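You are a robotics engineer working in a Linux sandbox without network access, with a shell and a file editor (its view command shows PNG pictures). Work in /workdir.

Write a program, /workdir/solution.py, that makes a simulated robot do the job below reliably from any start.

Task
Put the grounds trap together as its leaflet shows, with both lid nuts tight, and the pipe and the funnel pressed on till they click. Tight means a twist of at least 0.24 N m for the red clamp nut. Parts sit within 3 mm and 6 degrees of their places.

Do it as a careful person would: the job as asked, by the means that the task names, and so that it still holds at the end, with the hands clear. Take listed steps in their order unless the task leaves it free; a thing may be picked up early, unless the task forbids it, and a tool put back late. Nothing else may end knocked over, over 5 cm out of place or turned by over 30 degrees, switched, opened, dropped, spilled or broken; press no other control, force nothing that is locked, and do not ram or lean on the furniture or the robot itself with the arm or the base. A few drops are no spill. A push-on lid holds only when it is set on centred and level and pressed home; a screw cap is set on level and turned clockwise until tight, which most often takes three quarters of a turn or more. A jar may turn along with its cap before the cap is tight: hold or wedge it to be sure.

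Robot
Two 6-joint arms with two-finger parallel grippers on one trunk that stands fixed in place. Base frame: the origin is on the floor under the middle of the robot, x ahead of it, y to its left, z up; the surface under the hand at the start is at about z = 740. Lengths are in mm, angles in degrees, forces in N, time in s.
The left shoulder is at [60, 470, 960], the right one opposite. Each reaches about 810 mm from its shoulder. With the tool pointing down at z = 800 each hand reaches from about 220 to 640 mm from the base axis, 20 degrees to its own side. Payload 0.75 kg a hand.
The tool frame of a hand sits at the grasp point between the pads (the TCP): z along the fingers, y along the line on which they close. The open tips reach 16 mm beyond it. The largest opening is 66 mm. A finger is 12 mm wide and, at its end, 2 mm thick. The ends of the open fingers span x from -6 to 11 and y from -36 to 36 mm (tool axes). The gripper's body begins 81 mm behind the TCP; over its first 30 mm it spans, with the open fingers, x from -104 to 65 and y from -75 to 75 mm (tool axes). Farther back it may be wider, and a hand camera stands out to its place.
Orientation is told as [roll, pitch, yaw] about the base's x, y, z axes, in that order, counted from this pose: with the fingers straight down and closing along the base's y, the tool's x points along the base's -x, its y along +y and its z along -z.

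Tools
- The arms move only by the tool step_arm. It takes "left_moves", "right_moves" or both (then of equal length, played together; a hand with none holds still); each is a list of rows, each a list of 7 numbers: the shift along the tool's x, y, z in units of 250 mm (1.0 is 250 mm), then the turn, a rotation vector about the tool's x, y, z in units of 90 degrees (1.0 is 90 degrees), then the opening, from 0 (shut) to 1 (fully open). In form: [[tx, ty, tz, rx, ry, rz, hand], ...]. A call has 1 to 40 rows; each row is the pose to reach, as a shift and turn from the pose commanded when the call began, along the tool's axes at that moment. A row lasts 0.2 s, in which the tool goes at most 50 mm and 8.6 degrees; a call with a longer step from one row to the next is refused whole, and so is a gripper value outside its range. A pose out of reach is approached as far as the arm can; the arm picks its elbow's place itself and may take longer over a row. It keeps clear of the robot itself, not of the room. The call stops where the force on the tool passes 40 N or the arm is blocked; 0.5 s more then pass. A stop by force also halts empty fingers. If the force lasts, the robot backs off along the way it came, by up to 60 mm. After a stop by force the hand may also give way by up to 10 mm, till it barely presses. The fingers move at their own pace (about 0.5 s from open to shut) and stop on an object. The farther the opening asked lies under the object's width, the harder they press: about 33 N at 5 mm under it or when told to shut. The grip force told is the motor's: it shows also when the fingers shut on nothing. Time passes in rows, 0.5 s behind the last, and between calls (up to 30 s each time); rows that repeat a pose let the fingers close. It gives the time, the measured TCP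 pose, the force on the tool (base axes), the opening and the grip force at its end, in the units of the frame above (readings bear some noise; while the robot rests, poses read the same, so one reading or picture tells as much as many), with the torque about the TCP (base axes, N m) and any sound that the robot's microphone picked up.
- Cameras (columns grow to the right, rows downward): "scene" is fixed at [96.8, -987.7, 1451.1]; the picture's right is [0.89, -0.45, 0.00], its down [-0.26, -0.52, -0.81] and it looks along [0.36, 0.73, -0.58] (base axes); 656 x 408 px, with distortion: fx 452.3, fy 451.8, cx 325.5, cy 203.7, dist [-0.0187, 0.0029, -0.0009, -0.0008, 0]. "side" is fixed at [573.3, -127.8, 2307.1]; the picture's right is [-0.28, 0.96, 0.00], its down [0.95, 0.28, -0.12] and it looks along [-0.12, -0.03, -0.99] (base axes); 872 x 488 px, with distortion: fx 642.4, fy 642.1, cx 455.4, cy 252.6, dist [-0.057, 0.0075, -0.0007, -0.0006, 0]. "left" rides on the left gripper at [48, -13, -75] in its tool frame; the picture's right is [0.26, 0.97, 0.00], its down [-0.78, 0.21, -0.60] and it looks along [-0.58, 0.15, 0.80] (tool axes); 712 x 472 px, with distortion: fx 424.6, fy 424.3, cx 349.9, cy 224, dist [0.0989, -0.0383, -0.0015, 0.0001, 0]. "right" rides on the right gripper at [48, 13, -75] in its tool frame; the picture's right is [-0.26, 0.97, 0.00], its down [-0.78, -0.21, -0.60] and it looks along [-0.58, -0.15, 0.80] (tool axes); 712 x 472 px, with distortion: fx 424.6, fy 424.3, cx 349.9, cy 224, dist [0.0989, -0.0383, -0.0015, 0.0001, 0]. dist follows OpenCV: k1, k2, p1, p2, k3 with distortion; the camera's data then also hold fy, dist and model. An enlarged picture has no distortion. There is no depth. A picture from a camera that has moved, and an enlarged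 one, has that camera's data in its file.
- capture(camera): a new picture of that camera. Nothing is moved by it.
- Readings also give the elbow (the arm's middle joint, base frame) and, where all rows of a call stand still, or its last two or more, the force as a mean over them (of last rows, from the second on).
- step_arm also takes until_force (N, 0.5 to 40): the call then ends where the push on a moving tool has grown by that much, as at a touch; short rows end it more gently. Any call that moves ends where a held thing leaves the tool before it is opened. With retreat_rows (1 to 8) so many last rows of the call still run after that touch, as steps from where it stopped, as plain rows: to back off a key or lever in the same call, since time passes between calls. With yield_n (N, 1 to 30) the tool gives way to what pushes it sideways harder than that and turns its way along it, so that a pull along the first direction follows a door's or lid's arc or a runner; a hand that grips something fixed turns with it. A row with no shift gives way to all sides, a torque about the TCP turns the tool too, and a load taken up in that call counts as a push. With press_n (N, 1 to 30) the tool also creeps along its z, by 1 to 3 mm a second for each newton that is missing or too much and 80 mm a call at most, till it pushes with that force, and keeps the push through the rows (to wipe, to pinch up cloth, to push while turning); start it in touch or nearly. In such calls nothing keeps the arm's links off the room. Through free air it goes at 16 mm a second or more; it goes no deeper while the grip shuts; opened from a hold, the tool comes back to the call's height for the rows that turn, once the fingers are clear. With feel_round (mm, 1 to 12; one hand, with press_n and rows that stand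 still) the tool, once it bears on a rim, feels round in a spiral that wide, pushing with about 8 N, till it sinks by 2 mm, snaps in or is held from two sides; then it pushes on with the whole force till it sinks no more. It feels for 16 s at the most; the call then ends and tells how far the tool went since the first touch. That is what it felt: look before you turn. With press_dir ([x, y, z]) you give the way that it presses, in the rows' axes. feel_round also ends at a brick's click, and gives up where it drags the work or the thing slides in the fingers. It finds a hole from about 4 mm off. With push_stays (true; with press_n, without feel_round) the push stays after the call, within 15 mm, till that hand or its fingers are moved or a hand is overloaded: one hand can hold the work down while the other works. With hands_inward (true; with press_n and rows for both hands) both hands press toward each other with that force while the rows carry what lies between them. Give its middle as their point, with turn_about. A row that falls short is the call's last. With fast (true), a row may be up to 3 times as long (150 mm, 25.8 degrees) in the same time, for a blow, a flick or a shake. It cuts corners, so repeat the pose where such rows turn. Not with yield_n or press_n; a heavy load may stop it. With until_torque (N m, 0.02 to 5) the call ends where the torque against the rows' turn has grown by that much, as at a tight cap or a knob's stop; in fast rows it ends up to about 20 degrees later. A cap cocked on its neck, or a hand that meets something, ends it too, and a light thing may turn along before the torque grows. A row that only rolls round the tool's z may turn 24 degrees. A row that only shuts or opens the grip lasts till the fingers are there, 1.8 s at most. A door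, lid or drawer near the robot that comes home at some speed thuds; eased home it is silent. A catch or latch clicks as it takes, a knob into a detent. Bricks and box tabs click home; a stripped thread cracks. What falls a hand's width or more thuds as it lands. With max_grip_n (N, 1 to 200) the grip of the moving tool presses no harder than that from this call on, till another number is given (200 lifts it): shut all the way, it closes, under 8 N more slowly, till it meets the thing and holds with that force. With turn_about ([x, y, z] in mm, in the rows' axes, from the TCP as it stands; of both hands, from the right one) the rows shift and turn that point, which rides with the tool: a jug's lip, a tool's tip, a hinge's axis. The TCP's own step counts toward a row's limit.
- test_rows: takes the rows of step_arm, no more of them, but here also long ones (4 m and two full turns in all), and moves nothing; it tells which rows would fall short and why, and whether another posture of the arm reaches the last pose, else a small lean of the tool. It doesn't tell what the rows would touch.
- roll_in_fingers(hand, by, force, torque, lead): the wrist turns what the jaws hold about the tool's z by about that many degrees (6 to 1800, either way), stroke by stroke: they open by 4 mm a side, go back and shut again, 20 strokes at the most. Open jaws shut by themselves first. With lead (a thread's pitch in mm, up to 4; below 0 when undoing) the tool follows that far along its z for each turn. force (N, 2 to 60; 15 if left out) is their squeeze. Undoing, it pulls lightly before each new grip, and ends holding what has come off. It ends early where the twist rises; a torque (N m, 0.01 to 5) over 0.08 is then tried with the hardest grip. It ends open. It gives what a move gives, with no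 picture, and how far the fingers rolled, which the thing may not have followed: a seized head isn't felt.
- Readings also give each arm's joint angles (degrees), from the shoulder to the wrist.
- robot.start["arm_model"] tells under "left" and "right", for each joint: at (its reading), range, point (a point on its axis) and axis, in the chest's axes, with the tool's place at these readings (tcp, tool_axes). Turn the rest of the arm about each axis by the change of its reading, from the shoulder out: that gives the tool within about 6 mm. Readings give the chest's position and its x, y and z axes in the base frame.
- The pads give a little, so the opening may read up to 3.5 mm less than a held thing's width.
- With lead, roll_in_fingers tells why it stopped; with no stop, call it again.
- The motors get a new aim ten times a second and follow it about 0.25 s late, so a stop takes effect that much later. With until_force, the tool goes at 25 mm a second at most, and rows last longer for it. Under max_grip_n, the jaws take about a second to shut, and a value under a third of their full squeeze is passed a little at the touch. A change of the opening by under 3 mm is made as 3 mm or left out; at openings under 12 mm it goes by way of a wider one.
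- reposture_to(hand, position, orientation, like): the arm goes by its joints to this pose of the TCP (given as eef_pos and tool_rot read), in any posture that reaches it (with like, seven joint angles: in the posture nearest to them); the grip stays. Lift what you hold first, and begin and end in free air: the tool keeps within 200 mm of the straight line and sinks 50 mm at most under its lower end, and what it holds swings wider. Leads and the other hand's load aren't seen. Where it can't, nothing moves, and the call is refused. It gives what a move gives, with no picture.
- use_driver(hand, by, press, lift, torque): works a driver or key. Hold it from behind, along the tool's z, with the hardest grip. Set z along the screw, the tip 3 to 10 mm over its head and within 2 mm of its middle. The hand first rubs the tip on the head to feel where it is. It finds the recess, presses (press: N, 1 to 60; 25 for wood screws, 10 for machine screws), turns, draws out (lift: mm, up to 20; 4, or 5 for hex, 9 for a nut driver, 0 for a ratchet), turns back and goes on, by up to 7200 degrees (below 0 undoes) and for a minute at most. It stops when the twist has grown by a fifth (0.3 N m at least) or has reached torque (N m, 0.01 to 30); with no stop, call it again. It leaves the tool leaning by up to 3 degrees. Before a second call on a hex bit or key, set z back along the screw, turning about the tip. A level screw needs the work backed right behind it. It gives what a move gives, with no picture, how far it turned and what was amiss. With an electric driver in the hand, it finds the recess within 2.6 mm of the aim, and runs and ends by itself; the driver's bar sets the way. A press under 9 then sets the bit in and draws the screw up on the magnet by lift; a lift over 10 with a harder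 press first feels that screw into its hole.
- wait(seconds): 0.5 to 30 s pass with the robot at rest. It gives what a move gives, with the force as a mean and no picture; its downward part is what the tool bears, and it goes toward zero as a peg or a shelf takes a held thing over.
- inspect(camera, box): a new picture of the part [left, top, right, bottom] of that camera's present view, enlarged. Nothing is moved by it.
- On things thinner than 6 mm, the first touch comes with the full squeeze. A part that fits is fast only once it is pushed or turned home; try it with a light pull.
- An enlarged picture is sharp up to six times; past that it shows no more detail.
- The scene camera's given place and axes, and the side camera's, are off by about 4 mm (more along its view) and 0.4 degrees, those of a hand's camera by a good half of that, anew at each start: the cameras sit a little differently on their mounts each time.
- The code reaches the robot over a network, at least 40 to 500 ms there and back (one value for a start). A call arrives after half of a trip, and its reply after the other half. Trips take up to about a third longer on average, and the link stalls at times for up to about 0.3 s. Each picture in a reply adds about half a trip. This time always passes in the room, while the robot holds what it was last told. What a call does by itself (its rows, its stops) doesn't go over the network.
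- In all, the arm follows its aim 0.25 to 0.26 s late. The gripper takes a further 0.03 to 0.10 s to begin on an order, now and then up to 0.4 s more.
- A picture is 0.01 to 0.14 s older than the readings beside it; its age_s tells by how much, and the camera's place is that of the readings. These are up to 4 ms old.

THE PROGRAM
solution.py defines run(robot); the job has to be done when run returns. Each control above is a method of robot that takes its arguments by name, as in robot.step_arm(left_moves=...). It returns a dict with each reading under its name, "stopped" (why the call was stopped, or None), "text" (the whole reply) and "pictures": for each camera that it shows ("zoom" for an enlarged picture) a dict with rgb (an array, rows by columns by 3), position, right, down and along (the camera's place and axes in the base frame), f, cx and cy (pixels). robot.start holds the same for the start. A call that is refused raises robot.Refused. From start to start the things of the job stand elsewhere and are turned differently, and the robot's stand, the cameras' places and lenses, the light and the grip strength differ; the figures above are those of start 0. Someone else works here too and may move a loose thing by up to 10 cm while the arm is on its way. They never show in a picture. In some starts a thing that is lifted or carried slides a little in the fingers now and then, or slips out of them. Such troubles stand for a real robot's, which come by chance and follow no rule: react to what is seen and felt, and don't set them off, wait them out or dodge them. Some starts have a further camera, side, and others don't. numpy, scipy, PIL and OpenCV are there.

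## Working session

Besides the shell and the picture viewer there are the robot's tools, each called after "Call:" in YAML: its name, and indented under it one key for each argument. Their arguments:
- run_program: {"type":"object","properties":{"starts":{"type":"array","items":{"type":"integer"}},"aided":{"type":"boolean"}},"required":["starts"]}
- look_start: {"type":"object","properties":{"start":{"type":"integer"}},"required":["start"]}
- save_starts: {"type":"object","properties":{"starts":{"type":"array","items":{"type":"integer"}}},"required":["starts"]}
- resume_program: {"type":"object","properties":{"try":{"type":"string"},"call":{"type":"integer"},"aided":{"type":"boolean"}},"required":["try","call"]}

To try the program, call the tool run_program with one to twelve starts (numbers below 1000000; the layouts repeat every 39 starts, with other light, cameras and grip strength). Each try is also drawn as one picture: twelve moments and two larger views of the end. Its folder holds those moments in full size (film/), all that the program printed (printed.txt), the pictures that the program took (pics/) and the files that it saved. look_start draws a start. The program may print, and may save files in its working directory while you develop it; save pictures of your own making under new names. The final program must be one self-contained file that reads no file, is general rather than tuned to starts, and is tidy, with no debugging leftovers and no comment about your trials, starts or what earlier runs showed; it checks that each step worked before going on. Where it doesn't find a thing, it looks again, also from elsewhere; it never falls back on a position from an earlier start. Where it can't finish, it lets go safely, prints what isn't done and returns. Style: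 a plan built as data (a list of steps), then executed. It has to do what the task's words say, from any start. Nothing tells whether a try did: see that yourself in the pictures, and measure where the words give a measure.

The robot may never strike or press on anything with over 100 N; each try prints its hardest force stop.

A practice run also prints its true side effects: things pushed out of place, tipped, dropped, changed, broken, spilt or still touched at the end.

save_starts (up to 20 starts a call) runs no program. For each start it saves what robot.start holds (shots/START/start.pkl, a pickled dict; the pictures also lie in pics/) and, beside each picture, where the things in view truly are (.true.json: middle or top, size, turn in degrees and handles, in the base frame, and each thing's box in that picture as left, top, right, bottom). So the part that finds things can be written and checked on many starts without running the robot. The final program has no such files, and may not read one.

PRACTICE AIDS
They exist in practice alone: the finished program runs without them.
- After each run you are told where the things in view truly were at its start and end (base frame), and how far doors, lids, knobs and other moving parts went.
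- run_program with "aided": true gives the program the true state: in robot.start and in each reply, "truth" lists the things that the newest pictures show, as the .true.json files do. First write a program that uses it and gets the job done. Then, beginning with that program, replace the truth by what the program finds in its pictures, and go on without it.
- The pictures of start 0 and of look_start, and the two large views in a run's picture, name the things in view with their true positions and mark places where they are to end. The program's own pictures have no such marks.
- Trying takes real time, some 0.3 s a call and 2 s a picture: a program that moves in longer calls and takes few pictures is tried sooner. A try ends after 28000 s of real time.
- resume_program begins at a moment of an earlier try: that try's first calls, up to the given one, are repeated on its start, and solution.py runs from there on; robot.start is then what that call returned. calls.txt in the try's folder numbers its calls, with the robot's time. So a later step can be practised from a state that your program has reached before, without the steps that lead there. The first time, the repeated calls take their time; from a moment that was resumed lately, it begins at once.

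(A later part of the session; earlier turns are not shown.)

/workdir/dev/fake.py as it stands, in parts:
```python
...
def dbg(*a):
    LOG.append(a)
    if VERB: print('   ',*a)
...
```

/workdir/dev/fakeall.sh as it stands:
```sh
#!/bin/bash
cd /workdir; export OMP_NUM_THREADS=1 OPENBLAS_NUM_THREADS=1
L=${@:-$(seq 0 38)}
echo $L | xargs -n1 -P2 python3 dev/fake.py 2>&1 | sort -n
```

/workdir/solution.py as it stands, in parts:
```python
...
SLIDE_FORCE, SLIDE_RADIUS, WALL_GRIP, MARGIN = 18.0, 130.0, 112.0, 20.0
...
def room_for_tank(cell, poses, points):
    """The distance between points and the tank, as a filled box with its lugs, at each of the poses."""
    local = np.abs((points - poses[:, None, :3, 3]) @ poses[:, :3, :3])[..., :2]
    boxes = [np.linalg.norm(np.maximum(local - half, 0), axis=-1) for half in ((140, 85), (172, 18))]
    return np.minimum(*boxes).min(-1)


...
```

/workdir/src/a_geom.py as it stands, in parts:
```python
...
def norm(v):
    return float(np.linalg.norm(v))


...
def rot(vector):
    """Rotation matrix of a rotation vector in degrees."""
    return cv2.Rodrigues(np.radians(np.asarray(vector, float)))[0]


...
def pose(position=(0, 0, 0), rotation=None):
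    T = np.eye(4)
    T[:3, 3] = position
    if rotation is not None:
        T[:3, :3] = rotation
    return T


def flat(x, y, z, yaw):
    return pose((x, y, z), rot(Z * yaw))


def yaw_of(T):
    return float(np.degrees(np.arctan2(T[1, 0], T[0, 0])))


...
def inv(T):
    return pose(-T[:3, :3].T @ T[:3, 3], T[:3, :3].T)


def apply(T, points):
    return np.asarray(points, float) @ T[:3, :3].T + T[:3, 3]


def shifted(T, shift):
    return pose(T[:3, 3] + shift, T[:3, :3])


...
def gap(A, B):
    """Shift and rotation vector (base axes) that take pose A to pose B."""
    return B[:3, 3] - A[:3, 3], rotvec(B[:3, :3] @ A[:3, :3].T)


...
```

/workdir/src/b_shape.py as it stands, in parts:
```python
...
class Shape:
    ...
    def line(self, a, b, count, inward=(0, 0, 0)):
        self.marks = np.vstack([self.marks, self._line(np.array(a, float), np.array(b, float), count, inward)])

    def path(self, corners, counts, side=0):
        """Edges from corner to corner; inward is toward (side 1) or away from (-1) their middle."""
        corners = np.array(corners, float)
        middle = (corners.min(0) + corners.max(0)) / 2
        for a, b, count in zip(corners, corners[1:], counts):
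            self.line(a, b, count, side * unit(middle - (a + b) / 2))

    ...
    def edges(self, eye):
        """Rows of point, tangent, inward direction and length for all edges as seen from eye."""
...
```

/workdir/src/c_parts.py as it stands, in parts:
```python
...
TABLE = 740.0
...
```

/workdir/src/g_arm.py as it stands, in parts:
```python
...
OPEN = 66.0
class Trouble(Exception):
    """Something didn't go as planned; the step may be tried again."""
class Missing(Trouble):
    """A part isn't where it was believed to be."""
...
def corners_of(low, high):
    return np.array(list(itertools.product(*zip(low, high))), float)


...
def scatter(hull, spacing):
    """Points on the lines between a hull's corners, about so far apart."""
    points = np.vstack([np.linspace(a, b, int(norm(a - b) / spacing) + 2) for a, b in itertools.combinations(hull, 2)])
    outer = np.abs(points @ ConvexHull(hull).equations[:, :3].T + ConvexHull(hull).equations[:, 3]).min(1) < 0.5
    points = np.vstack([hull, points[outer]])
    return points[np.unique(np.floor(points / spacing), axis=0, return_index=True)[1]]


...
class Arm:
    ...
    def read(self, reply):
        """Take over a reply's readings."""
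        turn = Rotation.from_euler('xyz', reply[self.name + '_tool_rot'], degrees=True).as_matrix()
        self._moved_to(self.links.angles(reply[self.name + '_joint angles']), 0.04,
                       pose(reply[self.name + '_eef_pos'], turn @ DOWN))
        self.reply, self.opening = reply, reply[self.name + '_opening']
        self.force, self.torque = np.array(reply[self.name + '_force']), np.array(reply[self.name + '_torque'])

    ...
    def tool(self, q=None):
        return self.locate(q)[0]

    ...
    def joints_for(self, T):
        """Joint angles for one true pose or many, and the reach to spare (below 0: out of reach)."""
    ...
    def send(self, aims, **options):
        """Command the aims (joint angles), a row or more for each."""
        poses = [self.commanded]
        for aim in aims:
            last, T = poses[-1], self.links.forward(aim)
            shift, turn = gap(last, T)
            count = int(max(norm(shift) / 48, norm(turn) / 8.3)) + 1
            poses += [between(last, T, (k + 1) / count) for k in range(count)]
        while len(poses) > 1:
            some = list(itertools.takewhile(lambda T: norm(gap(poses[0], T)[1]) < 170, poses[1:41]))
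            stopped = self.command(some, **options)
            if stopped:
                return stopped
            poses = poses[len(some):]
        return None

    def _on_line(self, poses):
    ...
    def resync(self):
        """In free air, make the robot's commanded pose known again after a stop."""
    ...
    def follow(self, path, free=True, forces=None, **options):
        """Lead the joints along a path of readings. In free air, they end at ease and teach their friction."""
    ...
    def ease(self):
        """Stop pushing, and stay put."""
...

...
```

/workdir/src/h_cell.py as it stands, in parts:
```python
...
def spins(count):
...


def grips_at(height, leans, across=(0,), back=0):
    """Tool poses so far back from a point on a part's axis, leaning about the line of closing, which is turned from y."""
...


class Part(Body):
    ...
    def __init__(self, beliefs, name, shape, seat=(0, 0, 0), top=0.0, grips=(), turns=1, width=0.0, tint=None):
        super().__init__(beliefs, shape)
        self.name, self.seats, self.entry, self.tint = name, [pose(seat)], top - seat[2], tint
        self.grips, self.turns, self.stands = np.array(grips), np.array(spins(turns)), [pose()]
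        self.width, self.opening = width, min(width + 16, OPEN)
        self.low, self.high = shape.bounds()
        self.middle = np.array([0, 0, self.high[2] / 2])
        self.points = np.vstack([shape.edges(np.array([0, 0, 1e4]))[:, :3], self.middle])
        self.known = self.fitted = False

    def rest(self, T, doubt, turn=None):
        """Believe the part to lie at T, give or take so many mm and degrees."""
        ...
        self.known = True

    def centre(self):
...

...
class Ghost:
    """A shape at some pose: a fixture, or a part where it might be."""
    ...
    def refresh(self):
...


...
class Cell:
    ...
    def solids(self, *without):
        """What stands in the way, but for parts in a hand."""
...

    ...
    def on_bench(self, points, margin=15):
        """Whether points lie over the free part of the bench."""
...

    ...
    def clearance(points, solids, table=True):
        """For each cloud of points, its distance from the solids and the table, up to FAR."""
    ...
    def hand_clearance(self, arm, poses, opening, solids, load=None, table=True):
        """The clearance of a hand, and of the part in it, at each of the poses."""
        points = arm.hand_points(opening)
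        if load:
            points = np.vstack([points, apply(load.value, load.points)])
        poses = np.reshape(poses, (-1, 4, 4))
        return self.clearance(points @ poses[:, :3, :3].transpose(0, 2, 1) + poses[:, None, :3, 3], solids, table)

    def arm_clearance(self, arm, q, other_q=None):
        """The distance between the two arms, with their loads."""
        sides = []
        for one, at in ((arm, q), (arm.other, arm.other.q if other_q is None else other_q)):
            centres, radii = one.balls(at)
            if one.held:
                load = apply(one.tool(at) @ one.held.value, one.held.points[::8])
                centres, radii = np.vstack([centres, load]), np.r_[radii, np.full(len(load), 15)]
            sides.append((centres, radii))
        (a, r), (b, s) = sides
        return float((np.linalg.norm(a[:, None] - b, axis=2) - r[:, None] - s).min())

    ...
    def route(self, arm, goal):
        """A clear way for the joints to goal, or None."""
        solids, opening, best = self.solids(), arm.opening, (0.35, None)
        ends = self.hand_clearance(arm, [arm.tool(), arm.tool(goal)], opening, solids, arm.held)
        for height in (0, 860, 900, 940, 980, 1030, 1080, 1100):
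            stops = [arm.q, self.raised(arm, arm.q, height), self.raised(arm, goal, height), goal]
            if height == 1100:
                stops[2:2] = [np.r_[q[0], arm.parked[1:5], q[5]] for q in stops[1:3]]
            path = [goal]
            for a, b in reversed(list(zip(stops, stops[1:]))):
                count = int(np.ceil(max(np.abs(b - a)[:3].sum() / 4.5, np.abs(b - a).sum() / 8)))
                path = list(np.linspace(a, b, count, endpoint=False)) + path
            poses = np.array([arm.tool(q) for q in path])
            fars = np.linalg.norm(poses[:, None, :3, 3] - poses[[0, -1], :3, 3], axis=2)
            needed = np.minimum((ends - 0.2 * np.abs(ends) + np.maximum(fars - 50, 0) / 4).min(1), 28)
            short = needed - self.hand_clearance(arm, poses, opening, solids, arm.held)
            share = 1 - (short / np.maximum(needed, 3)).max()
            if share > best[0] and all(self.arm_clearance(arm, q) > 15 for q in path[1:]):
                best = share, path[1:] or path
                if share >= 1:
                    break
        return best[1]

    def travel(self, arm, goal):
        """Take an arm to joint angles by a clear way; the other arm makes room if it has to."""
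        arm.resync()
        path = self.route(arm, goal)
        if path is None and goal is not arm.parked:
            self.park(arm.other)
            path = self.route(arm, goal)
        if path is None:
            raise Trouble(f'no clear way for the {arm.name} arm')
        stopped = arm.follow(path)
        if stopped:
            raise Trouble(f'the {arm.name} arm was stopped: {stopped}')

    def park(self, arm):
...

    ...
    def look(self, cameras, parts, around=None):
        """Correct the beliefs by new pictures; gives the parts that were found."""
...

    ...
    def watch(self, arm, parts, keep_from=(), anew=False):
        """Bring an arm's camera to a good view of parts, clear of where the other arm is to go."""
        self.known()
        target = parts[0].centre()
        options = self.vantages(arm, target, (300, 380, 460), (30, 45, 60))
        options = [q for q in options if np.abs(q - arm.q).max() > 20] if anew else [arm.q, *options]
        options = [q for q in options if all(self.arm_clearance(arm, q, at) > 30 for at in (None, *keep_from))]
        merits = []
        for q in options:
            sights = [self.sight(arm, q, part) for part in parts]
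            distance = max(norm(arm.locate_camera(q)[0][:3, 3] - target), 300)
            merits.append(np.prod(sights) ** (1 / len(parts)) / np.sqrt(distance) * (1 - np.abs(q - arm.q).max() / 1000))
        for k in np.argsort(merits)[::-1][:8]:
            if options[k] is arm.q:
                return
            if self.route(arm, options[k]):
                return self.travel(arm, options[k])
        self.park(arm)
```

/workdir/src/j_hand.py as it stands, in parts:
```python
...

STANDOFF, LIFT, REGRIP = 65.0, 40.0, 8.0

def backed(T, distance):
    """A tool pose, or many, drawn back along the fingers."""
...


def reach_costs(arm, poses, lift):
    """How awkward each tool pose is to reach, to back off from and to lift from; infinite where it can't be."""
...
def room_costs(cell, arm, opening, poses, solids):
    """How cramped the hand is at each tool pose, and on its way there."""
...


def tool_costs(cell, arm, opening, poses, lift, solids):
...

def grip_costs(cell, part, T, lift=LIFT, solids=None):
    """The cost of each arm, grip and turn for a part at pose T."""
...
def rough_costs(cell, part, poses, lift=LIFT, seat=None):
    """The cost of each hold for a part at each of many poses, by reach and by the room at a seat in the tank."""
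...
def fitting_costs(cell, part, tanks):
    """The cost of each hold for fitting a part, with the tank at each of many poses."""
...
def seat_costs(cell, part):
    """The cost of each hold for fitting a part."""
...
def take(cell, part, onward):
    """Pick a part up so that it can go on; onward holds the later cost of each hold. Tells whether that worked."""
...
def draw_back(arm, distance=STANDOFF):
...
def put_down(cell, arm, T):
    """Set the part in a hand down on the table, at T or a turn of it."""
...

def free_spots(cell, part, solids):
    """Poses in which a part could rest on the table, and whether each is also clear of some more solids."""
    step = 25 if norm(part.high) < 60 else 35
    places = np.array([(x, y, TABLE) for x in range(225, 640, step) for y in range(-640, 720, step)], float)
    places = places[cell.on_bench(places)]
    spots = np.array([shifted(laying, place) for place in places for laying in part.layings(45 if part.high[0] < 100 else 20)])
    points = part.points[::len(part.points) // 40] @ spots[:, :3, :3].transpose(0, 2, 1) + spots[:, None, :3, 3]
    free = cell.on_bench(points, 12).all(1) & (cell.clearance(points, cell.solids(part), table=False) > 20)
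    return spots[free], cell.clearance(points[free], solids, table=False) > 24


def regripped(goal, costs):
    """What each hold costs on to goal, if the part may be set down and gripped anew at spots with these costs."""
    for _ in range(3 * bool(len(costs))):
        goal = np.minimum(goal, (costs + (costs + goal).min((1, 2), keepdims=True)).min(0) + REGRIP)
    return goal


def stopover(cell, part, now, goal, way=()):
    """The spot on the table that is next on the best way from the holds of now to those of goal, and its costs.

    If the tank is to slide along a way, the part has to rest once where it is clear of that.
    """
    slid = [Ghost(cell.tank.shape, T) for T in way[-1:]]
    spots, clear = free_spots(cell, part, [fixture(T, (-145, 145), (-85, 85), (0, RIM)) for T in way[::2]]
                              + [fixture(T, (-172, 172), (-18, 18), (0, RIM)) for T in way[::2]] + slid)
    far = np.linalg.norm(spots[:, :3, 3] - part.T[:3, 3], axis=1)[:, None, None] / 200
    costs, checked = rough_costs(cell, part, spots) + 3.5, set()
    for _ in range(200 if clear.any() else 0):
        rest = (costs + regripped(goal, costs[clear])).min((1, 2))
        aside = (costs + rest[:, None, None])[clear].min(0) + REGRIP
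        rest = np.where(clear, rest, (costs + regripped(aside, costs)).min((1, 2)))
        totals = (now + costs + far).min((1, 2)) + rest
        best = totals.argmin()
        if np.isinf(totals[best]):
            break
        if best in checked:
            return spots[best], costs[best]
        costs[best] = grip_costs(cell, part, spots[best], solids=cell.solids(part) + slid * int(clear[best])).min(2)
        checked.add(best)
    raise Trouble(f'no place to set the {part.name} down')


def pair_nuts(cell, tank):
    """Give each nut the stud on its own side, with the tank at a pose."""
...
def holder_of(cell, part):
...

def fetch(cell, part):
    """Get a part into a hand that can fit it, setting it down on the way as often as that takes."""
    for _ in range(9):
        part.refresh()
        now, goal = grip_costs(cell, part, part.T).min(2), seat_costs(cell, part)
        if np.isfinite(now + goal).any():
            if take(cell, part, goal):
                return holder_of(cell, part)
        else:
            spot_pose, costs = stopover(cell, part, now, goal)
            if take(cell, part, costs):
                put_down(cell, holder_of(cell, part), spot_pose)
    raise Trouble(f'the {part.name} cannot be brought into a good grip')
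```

View /workdir/v/a.png

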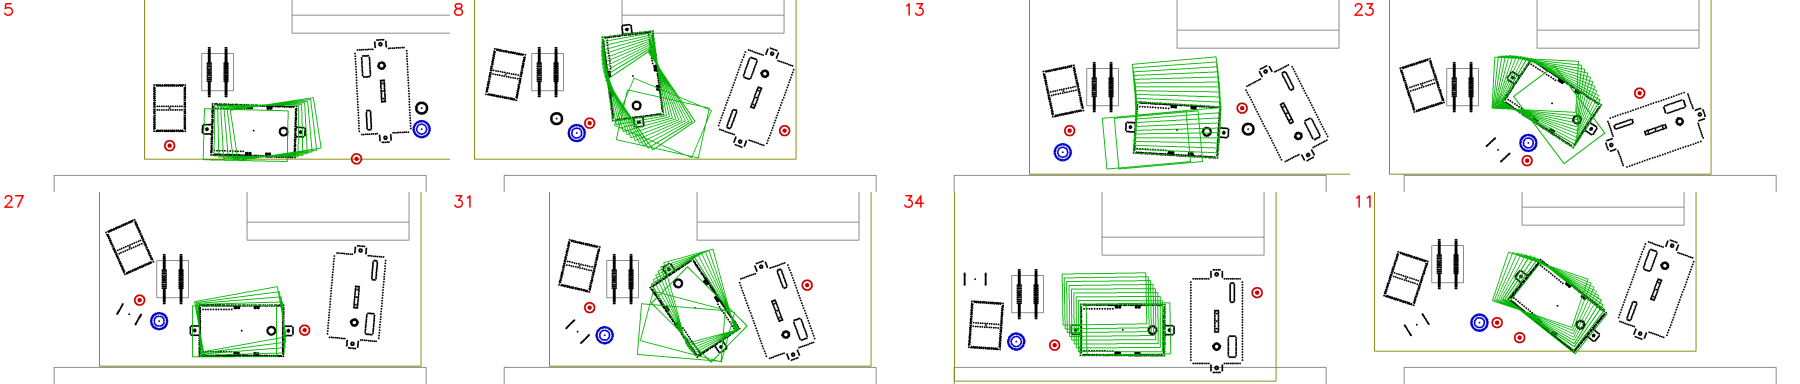

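```bash
cd /workdir; cat > src/k_tank.py <<'E'


# ----------------------------------------------------------------------------------------------
# Sliding the tank to where the hands reach all its seats; it is too heavy to lift
# ----------------------------------------------------------------------------------------------

SLIDE_FORCE, SLIDE_RADIUS, WALL_GRIP, STROKE = 18.0, 130.0, 112.0, 3.0
WALLS = ([((x, side * 84, WALL_GRIP), 0) for side in (-1, 1) for x in (-105, -75, -45, 17, 80, 105)]
         + [((side * 139, y, WALL_GRIP), 90) for side in (-1, 1) for y in (-42, 42)])


def loose_parts(cell):
    return [part for part in cell.known() if part is not cell.tank and not part.holder and 'baffle' not in part.name]


def passable(cell, poses):
    """Whether the tank stays on the bench, off the robot's stand and the rack, and short of the leaflet."""
    stays = cell.fixtures[:2] + [part for part in cell.known() if 'baffle' in part.name and not part.holder]
    outlines = [apply(body.T, corners_of(body.low, body.high)[[0, 2, 6, 4, 0]]) for body in stays]
    points = np.vstack([np.linspace(a, b, int(norm(a - b) / 22) + 2) for line in outlines for a, b in zip(line, line[1:])])
    poses = np.concatenate([cell.tank.T[None], poses])
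    feet = placed(poses, corners_of((-140, -85, 0), (140, 85, 0))[::2])
    depth = apply(inv(cell.bench), feet)[..., 0].max(1)
    good = (depth < max(depth[0] + 5, 125)) & cell.on_bench(feet, -10).all(1)
    good[0] = True
    room = room_for_tank(poses[good], points[(points[:, 0] > 170) & (np.abs(points[:, 1]) < 600)]).min(1)
    good[good] = room >= min(room[0] - 1, 14)
    return good[1:]


def in_the_way(cell, poses):
    """How much there is to be moved aside for the tank at each of the poses."""
    return sum((room_for_tank(poses, apply(part.T, part.points)).min(1) < MARGIN) * (3 + (norm(part.high) / 40) ** 2)
               for part in loose_parts(cell)) + np.zeros(len(poses))


def job_costs(cell, poses):
    """How hard the rest of the job is with the tank at each of the poses."""
    costs, left = np.zeros(len(poses)), [part for part in cell.known() if part is not cell.tank and not part.fitted]
    for part in sorted(left, key=lambda part: ('baffle' not in part.name, len(part.turns))):
        live = np.isfinite(costs)
        now = np.minimum(rough_costs(cell, part, [part.T])[0], np.inf if 'baffle' in part.name else REGRIP + norm(part.high) / 3)
        costs[live] += (now + fitting_costs(cell, part, poses[live])).min((1, 2))
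    costs[np.isfinite(costs)] += in_the_way(cell, poses[np.isfinite(costs)])
    return costs


class Chart:
    """The cost of the job with the tank at the poses of a grid on the bench: if it stays there, and at best."""

    FIRST, STEPS, SHAPE = np.array([-230, -520, 0]), np.array([15, 20, 10]), (28, 30, 36)

    def __init__(self, cell):
        self.bench, places = cell.bench, self.FIRST + np.indices(self.SHAPE).reshape(3, -1).T * self.STEPS
        poses = np.array(spins(self.SHAPE[2]) * (self.SHAPE[0] * self.SHAPE[1]))
        poses[:, :2, 3] = places[:, :2]
        poses = cell.bench @ poses
        free, stay, toll = passable(cell, poses), np.full(len(poses), np.inf), np.full(len(poses), np.inf)
        stay[free], toll[free] = job_costs(cell, poses[free]), 0.4 + in_the_way(cell, poses[free]) / 15
        self.poses, self.stay, toll = poses.reshape(*self.SHAPE, 4, 4), stay.reshape(self.SHAPE), toll.reshape(self.SHAPE)
        self.moves = np.indices((3, 3, 3)).reshape(3, -1).T - 1
        self.best, before = self.stay, None
        while not np.array_equal(self.best, before):
            before, padded = self.best, np.pad(self.best, ((1, 1), (1, 1), (0, 0)), constant_values=np.inf)
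            for move in self.moves[self.moves.any(1)]:
                self.best = np.minimum(self.best, np.roll(padded, move, (0, 1, 2))[1:-1, 1:-1] + toll * norm(move))

    def _index(self, T):
        local = inv(self.bench) @ T
        return (np.r_[local[:2, 3], yaw_of(local) % 360] - self.FIRST) / self.STEPS

    def prospects(self, poses):
        """The best that can be had from each pose."""
        index, known = np.array([self._index(T) for T in poses]).T, np.isfinite(self.best)
        weight, total = (map_coordinates(layer, index, order=1, mode='grid-wrap')
                         for layer in (known.astype(float), np.where(known, self.best, 0)))
        return np.where(weight > 0.02, total / np.maximum(weight, 0.02) + 1 - weight, np.inf)

    def way_on(self, T):
        """The poses by which the tank would best go on from T."""
        index, way = np.rint(self._index(T)).astype(int), []
        while not way or self.best[tuple(index)] < self.stay[tuple(index)]:
            near = (index + self.moves) % self.SHAPE
            index = near[self.best[tuple(near.T)].argmin()]
            way.append(self.poses[tuple(index)])
        return way


def strokes(cell, chart):
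    """Pulls and pushes on the walls, best first: the cost after each, the point, the wall's turn, the force, the way."""
    here, options = cell.tank.T, []
    for (point, yaw), side, angle in itertools.product(WALLS, (-90, 90), range(-45, 46, 15)):
        force = rot(Z * (yaw + side + angle))[:, 0]
        spin = np.cross(point, force)[2] / SLIDE_RADIUS ** 2
        share = 5 / norm(force + spin * np.cross(Z, point))
        way = np.array(list(itertools.accumulate([here] + [flat(*force * share, np.degrees(spin * share))] * 30, np.matmul)))
        clear = int(np.cumprod(passable(cell, way)).sum())
        options += [(abs(angle) / 90, point, yaw, force, way[:count]) for count in range(4, clear + 1, 3)]
    ends = np.array([option[-1][-1] for option in options]).reshape(-1, 4, 4)
    costs = np.minimum(job_costs(cell, ends), chart.prospects(ends) + STROKE)
    return sorted([(cost + slant, *rest) for cost, (slant, *rest) in zip(costs, options)], key=lambda option: option[0])


def next_stroke(cell, chart, worst):
    """The best stroke that a hand can make, unless it leaves worst to do: the arm, its grip, the force, the way."""
    for cost, point, yaw, force, way in strokes(cell, chart):
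        if cost >= worst:
            break
        grips = pose(point) @ np.array(grips_at(0, (0, -15, 15, -28, 28), (yaw, yaw + 180)))
        costs = [tool_costs(cell, arm, 24, way[0] @ grips, LIFT, cell.solids()) + reach_costs(arm, way[-1] @ grips, LIFT)
                 for arm in cell.arms.values()]
        side, grip = np.unravel_index(np.argmin(costs), np.shape(costs))
        arm = list(cell.arms.values())[side]
        if costs[side][grip] < 30 and room_costs(cell, arm, 24, way[::3] @ grips[grip], cell.solids(cell.tank)).max() < 5:
            return arm, grips[grip], force, way
    return None


def clear_way(cell, way):
    """Move the parts that lie in the tank's way, or couldn't be fitted from where they are once it has gone it."""
    for part in sorted(loose_parts(cell), key=lambda part: -norm(part.high)) * 5:
        goal, slid = fitting_costs(cell, part, way[-1:])[0], Ghost(cell.tank.shape, way[-1])
        later = grip_costs(cell, part, part.T, solids=cell.solids(part, cell.tank) + [slid]).min(2)
        if room_for_tank(way, apply(part.T, part.points)).min() < MARGIN or (later + goal).min() > 35:
            move_on(cell, part, goal, way)


def slide(cell, arm, grip, force, way):
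    """Grip a wall, draw the tank along a way, and see where it has got to."""
    tank = cell.tank
    cell.park(arm.other)
    cell.travel(arm, arm.joints_for(backed(tank.T @ grip, STANDOFF))[0])
    if tank not in cell.look([arm.name], [tank]):
        raise Missing(tank)
    way = tank.T @ inv(way[0]) @ way
    arm.grip(24)
    arm.move(backed(way[0] @ grip, 38), tolerance=2.5)
    arm.move(way[0] @ grip, step=8, tolerance=2.5)
    arm.grip(0)
    ramp = np.minimum(np.arange(1, len(way) + 1) / 3, 1)
    arm.follow(arm.joints_for(way @ grip)[0], free=False, forces=way[:, :3, :3] @ force * SLIDE_FORCE * ramp[:, None])
    dbg('slid', arm.name, grip[:3, 3], force, len(way), 'miss', np.r_[gap(way[-1] @ grip, arm.tool())], 'F', arm.force, arm.opening)
    arm.ease()
    arm.grip(24)
    tank.rest(shifted(way[-1], gap(way[-1] @ grip, arm.tool())[0] * (1, 1, 0)), 5 + len(way) / 4, 2 + len(way) / 6)
    draw_back(arm)
    arm.grip(OPEN)
    cell.watch(arm, [tank])
    if tank not in cell.look([arm.name], [tank]):
        raise Missing(tank)


def bring_tank(cell):
    for count in range(10):
        cell.known()
        pair_nuts(cell, cell.tank.T)
        chart, cost = Chart(cell), job_costs(cell, cell.tank.T[None])[0]
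        stroke = next_stroke(cell, chart, cost - STROKE - count)
        dbg('chart', cell.tank.T[:2, 3], '%.0f stay %.1f best %.1f' % (yaw_of(cell.tank.T), cost, chart.prospects([cell.tank.T])[0]),
            'goal', chart.way_on(cell.tank.T)[-1][:2, 3], '%.0f' % yaw_of(chart.way_on(cell.tank.T)[-1]), stroke and (stroke[-1][-1][:2, 3], '%.0f' % yaw_of(stroke[-1][-1])))
        if stroke is None:
            break
        way = stroke[-1]
        if job_costs(cell, way[-1:])[0] > chart.prospects(way[-1:])[0] + STROKE:
            way = np.array([*way, *chart.way_on(way[-1])])
        pair_nuts(cell, way[-1])
        clear_way(cell, way)
        for part in loose_parts(cell):
            if room_for_tank(stroke[-1], apply(part.T, part.points)).min() < 5:
                raise Trouble(f'the {part.name} lies in the way of the tank')
        slide(cell, *stroke)
    if np.isinf(job_costs(cell, cell.tank.T[None])[0]):
        raise Trouble('the tank cannot be brought within reach')
E
python3 - <<'E'
s=open('src/j_hand.py').read()
a=s.index('def free_spots'); b=s.index('def regripped')
s=s[:a]+'''def room_for_tank(poses, points):
    """The distance of each point from the tank, as a filled box with its lugs, at each of the poses."""
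    x, y = np.abs((points[:, :2] - poses[:, None, :2, 3]) @ poses[:, :2, :2]).transpose(2, 0, 1)
    return np.minimum(*(np.hypot(np.maximum(x - length, 0), np.maximum(y - width, 0)) for length, width in ((140, 85), (172, 18))))


def free_spots(cell, part, way):
    """Poses in which a part could rest on the table, and whether each is also clear of a way of the tank."""
    step = 25 if norm(part.high) < 60 else 35
    places = np.array([(x, y, TABLE) for x in range(225, 640, step) for y in range(-640, 720, step)], float)
    layings = part.layings(45 if part.high[0] < 100 else 20)
    spots = np.array([shifted(laying, place) for place in places[cell.on_bench(places)] for laying in layings])
    spots = spots[cell.on_bench(placed(spots, part.points), 12).all(1)]
    spots = spots[cell.clearance(placed(spots, part.points), cell.solids(part), table=False) > 20]
    clear = np.ones(len(spots), bool)
    for T in way:
        room = room_for_tank(T[None], placed(spots[clear], part.points).reshape(-1, 3))
        clear[clear] = room.reshape(-1, len(part.points)).min(1) > MARGIN + 6
    return spots, clear


'''+s[b:]
a=s.index("    spots, clear = free_spots"); b=s.index("    far = np.linalg.norm")
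s=s[:a]+"    spots, clear = free_spots(cell, part, way)\n"+s[b:]
s=s.replace("    raise Trouble(f'no place to set the {part.name} down')\n","    return None\n")
s=s.replace("STANDOFF, LIFT, REGRIP = 65.0, 40.0, 8.0","STANDOFF, LIFT, MARGIN, REGRIP = 65.0, 40.0, 18.0, 8.0")
a=s.index("def fetch")
s=s[:a]+'''def move_on(cell, part, goal, way=()):
    """Take a part to its next stopover; tells whether there is one."""
    stop = stopover(cell, part, grip_costs(cell, part, part.T).min(2), goal, way)
    dbg('stopover', part.name, part.centre(), stop and (apply(stop[0], part.middle), stop[0][:3, 2]))
    if stop and take(cell, part, stop[1]):
        put_down(cell, holder_of(cell, part), stop[0])
    return bool(stop)


def fetch(cell, part):
    """Get a part into a hand that can fit it, setting it down on the way as often as that takes."""
    for _ in range(9):
        part.refresh()
        goal = seat_costs(cell, part)
        if np.isfinite(grip_costs(cell, part, part.T).min(2) + goal).any():
            if take(cell, part, goal):
                return holder_of(cell, part)
        elif not move_on(cell, part, goal):
            break
    raise Trouble(f'the {part.name} cannot be brought into a good grip')
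'''
open('src/j_hand.py','w').write(s)
s=open('src/a_geom.py').read()
s=s.replace('''def shifted(T''','''def placed(poses, points):
    """The points at each of many poses."""
    return points @ poses[:, :3, :3].transpose(0, 2, 1) + poses[:, None, :3, 3]


def thinned(points, spacing):
    return points[np.unique(np.rint(points / spacing), axis=0, return_index=True)[1]]


def shifted(T''')
open('src/a_geom.py','w').write(s)
s=open('src/g_arm.py').read()
s=s.replace("""    points = np.vstack([hull, points[outer]])
    return points[np.unique(np.floor(points / spacing), axis=0, return_index=True)[1]]""","""    return thinned(np.vstack([hull, points[outer]]), spacing)""")
open('src/g_arm.py','w').write(s)
s=open('src/h_cell.py').read()
s=s.replace("self.points = np.vstack([shape.edges(np.array([0, 0, 1e4]))[:, :3], self.middle])","self.points = thinned(np.vstack([shape.marks[:, :3], self.middle]), 8 + norm(self.high) / 12)")
s=s.replace("""        poses = np.reshape(poses, (-1, 4, 4))
        return self.clearance(points @ poses[:, :3, :3].transpose(0, 2, 1) + poses[:, None, :3, 3], solids, table)""","""        return self.clearance(placed(np.reshape(poses, (-1, 4, 4)), points), solids, table)""")
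s=s.replace("one.held.points[::8]","one.held.points[::2]")
s=s.replace("""if share > best[0] and all(self.arm_clearance(arm, q) > 15 for q in path[1:]):""","""if share > best[0] and all(self.arm_clearance(arm, q) > apart for q in path[1:]):""")
s=s.replace("""        for height in (0, 860,""","""        apart = min(self.arm_clearance(arm, arm.q) - 3, 15)
        for height in (0, 860,""")
s=s.replace('''    def travel(self, arm, goal):
        """Take an arm to joint angles by a clear way; the other arm makes room if it has to."""
        arm.resync()
''','''    def travel(self, arm, goal, room=90):
        """Take an arm to joint angles by a clear way; the other arm makes room if it has to."""
        if goal is not arm.parked and self.arm_clearance(arm, goal) < room:
            self.park(arm.other)
        arm.resync()
''')
s=s.replace("return self.travel(arm, options[k])","return self.travel(arm, options[k], room=0)")
open('src/h_cell.py','w').write(s)
E
dev/fakeall.sh 5 8 11 13 14 23 27 31 34 4;
```

```text
4 FAIL press the standpipe on: the standpipe cannot be brought into a good grip calls 37 pics 4 takes 2 (clear 2) slides 1 arms 99  cpu 35 [350.  87.] -99 maxcost 21
5 ok calls 226 pics 59 takes 11 (clear 3) slides 4 arms 36 take cpu 73 [324. -34.] -91 maxcost 25
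8 ok calls 256 pics 62 takes 14 (clear 6) slides 4 arms 33 park cpu 124 [366. 117.] 75 maxcost 17
11 ok calls 233 pics 60 takes 12 (clear 4) slides 4 arms 19 watch cpu 91 [387.  99.] 30 maxcost 17
13 ok calls 227 pics 59 takes 11 (clear 3) slides 4 arms 27 take cpu 70 [276.  -1.] -90 maxcost 17
14 ok calls 213 pics 57 takes 11 (clear 3) slides 3 arms 26 take cpu 92 [348.  98.] -119 maxcost 18
23 ok calls 198 pics 54 takes 12 (clear 4) slides 1 arms 26 watch cpu 53 [346. 133.] -106 maxcost 16
27 ok calls 193 pics 54 takes 10 (clear 2) slides 2 arms 29 watch cpu 66 [353.  -2.] -131 maxcost 17
31 ok calls 229 pics 59 takes 11 (clear 3) slides 4 arms 16 take cpu 79 [287.  67.] -91 maxcost 17
34 ok calls 195 pics 53 takes 11 (clear 3) slides 1 arms 36 watch cpu 43 [324.  63.] -112 maxcost 18
```

```bash
cd /workdir && wc -l src/*.py dev/*.py && ls
```

```text
   101 src/a_geom.py
   114 src/b_shape.py
   142 src/c_parts.py
   207 src/d_vision.py
   220 src/e_belief.py
    71 src/f_kin.py
   305 src/g_arm.py
   315 src/h_cell.py
   151 src/i_find.py
   238 src/j_hand.py
   173 src/k_tank.py
   209 src/m_steps.py
    73 dev/fake.py
     7 dev/head.py
   158 dev/hook.py
     9 dev/lg.py
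    36 dev/lib.py
    11 dev/lk.py
     4 dev/plans.py
    36 dev/resid.py
    14 dev/sheet.py
    19 dev/t_cal.py
    15 dev/truth.py
    20 dev/x_hand.py
  2648 total
dev
old
pics
runs
shots
solution.py
src
start0
v
```

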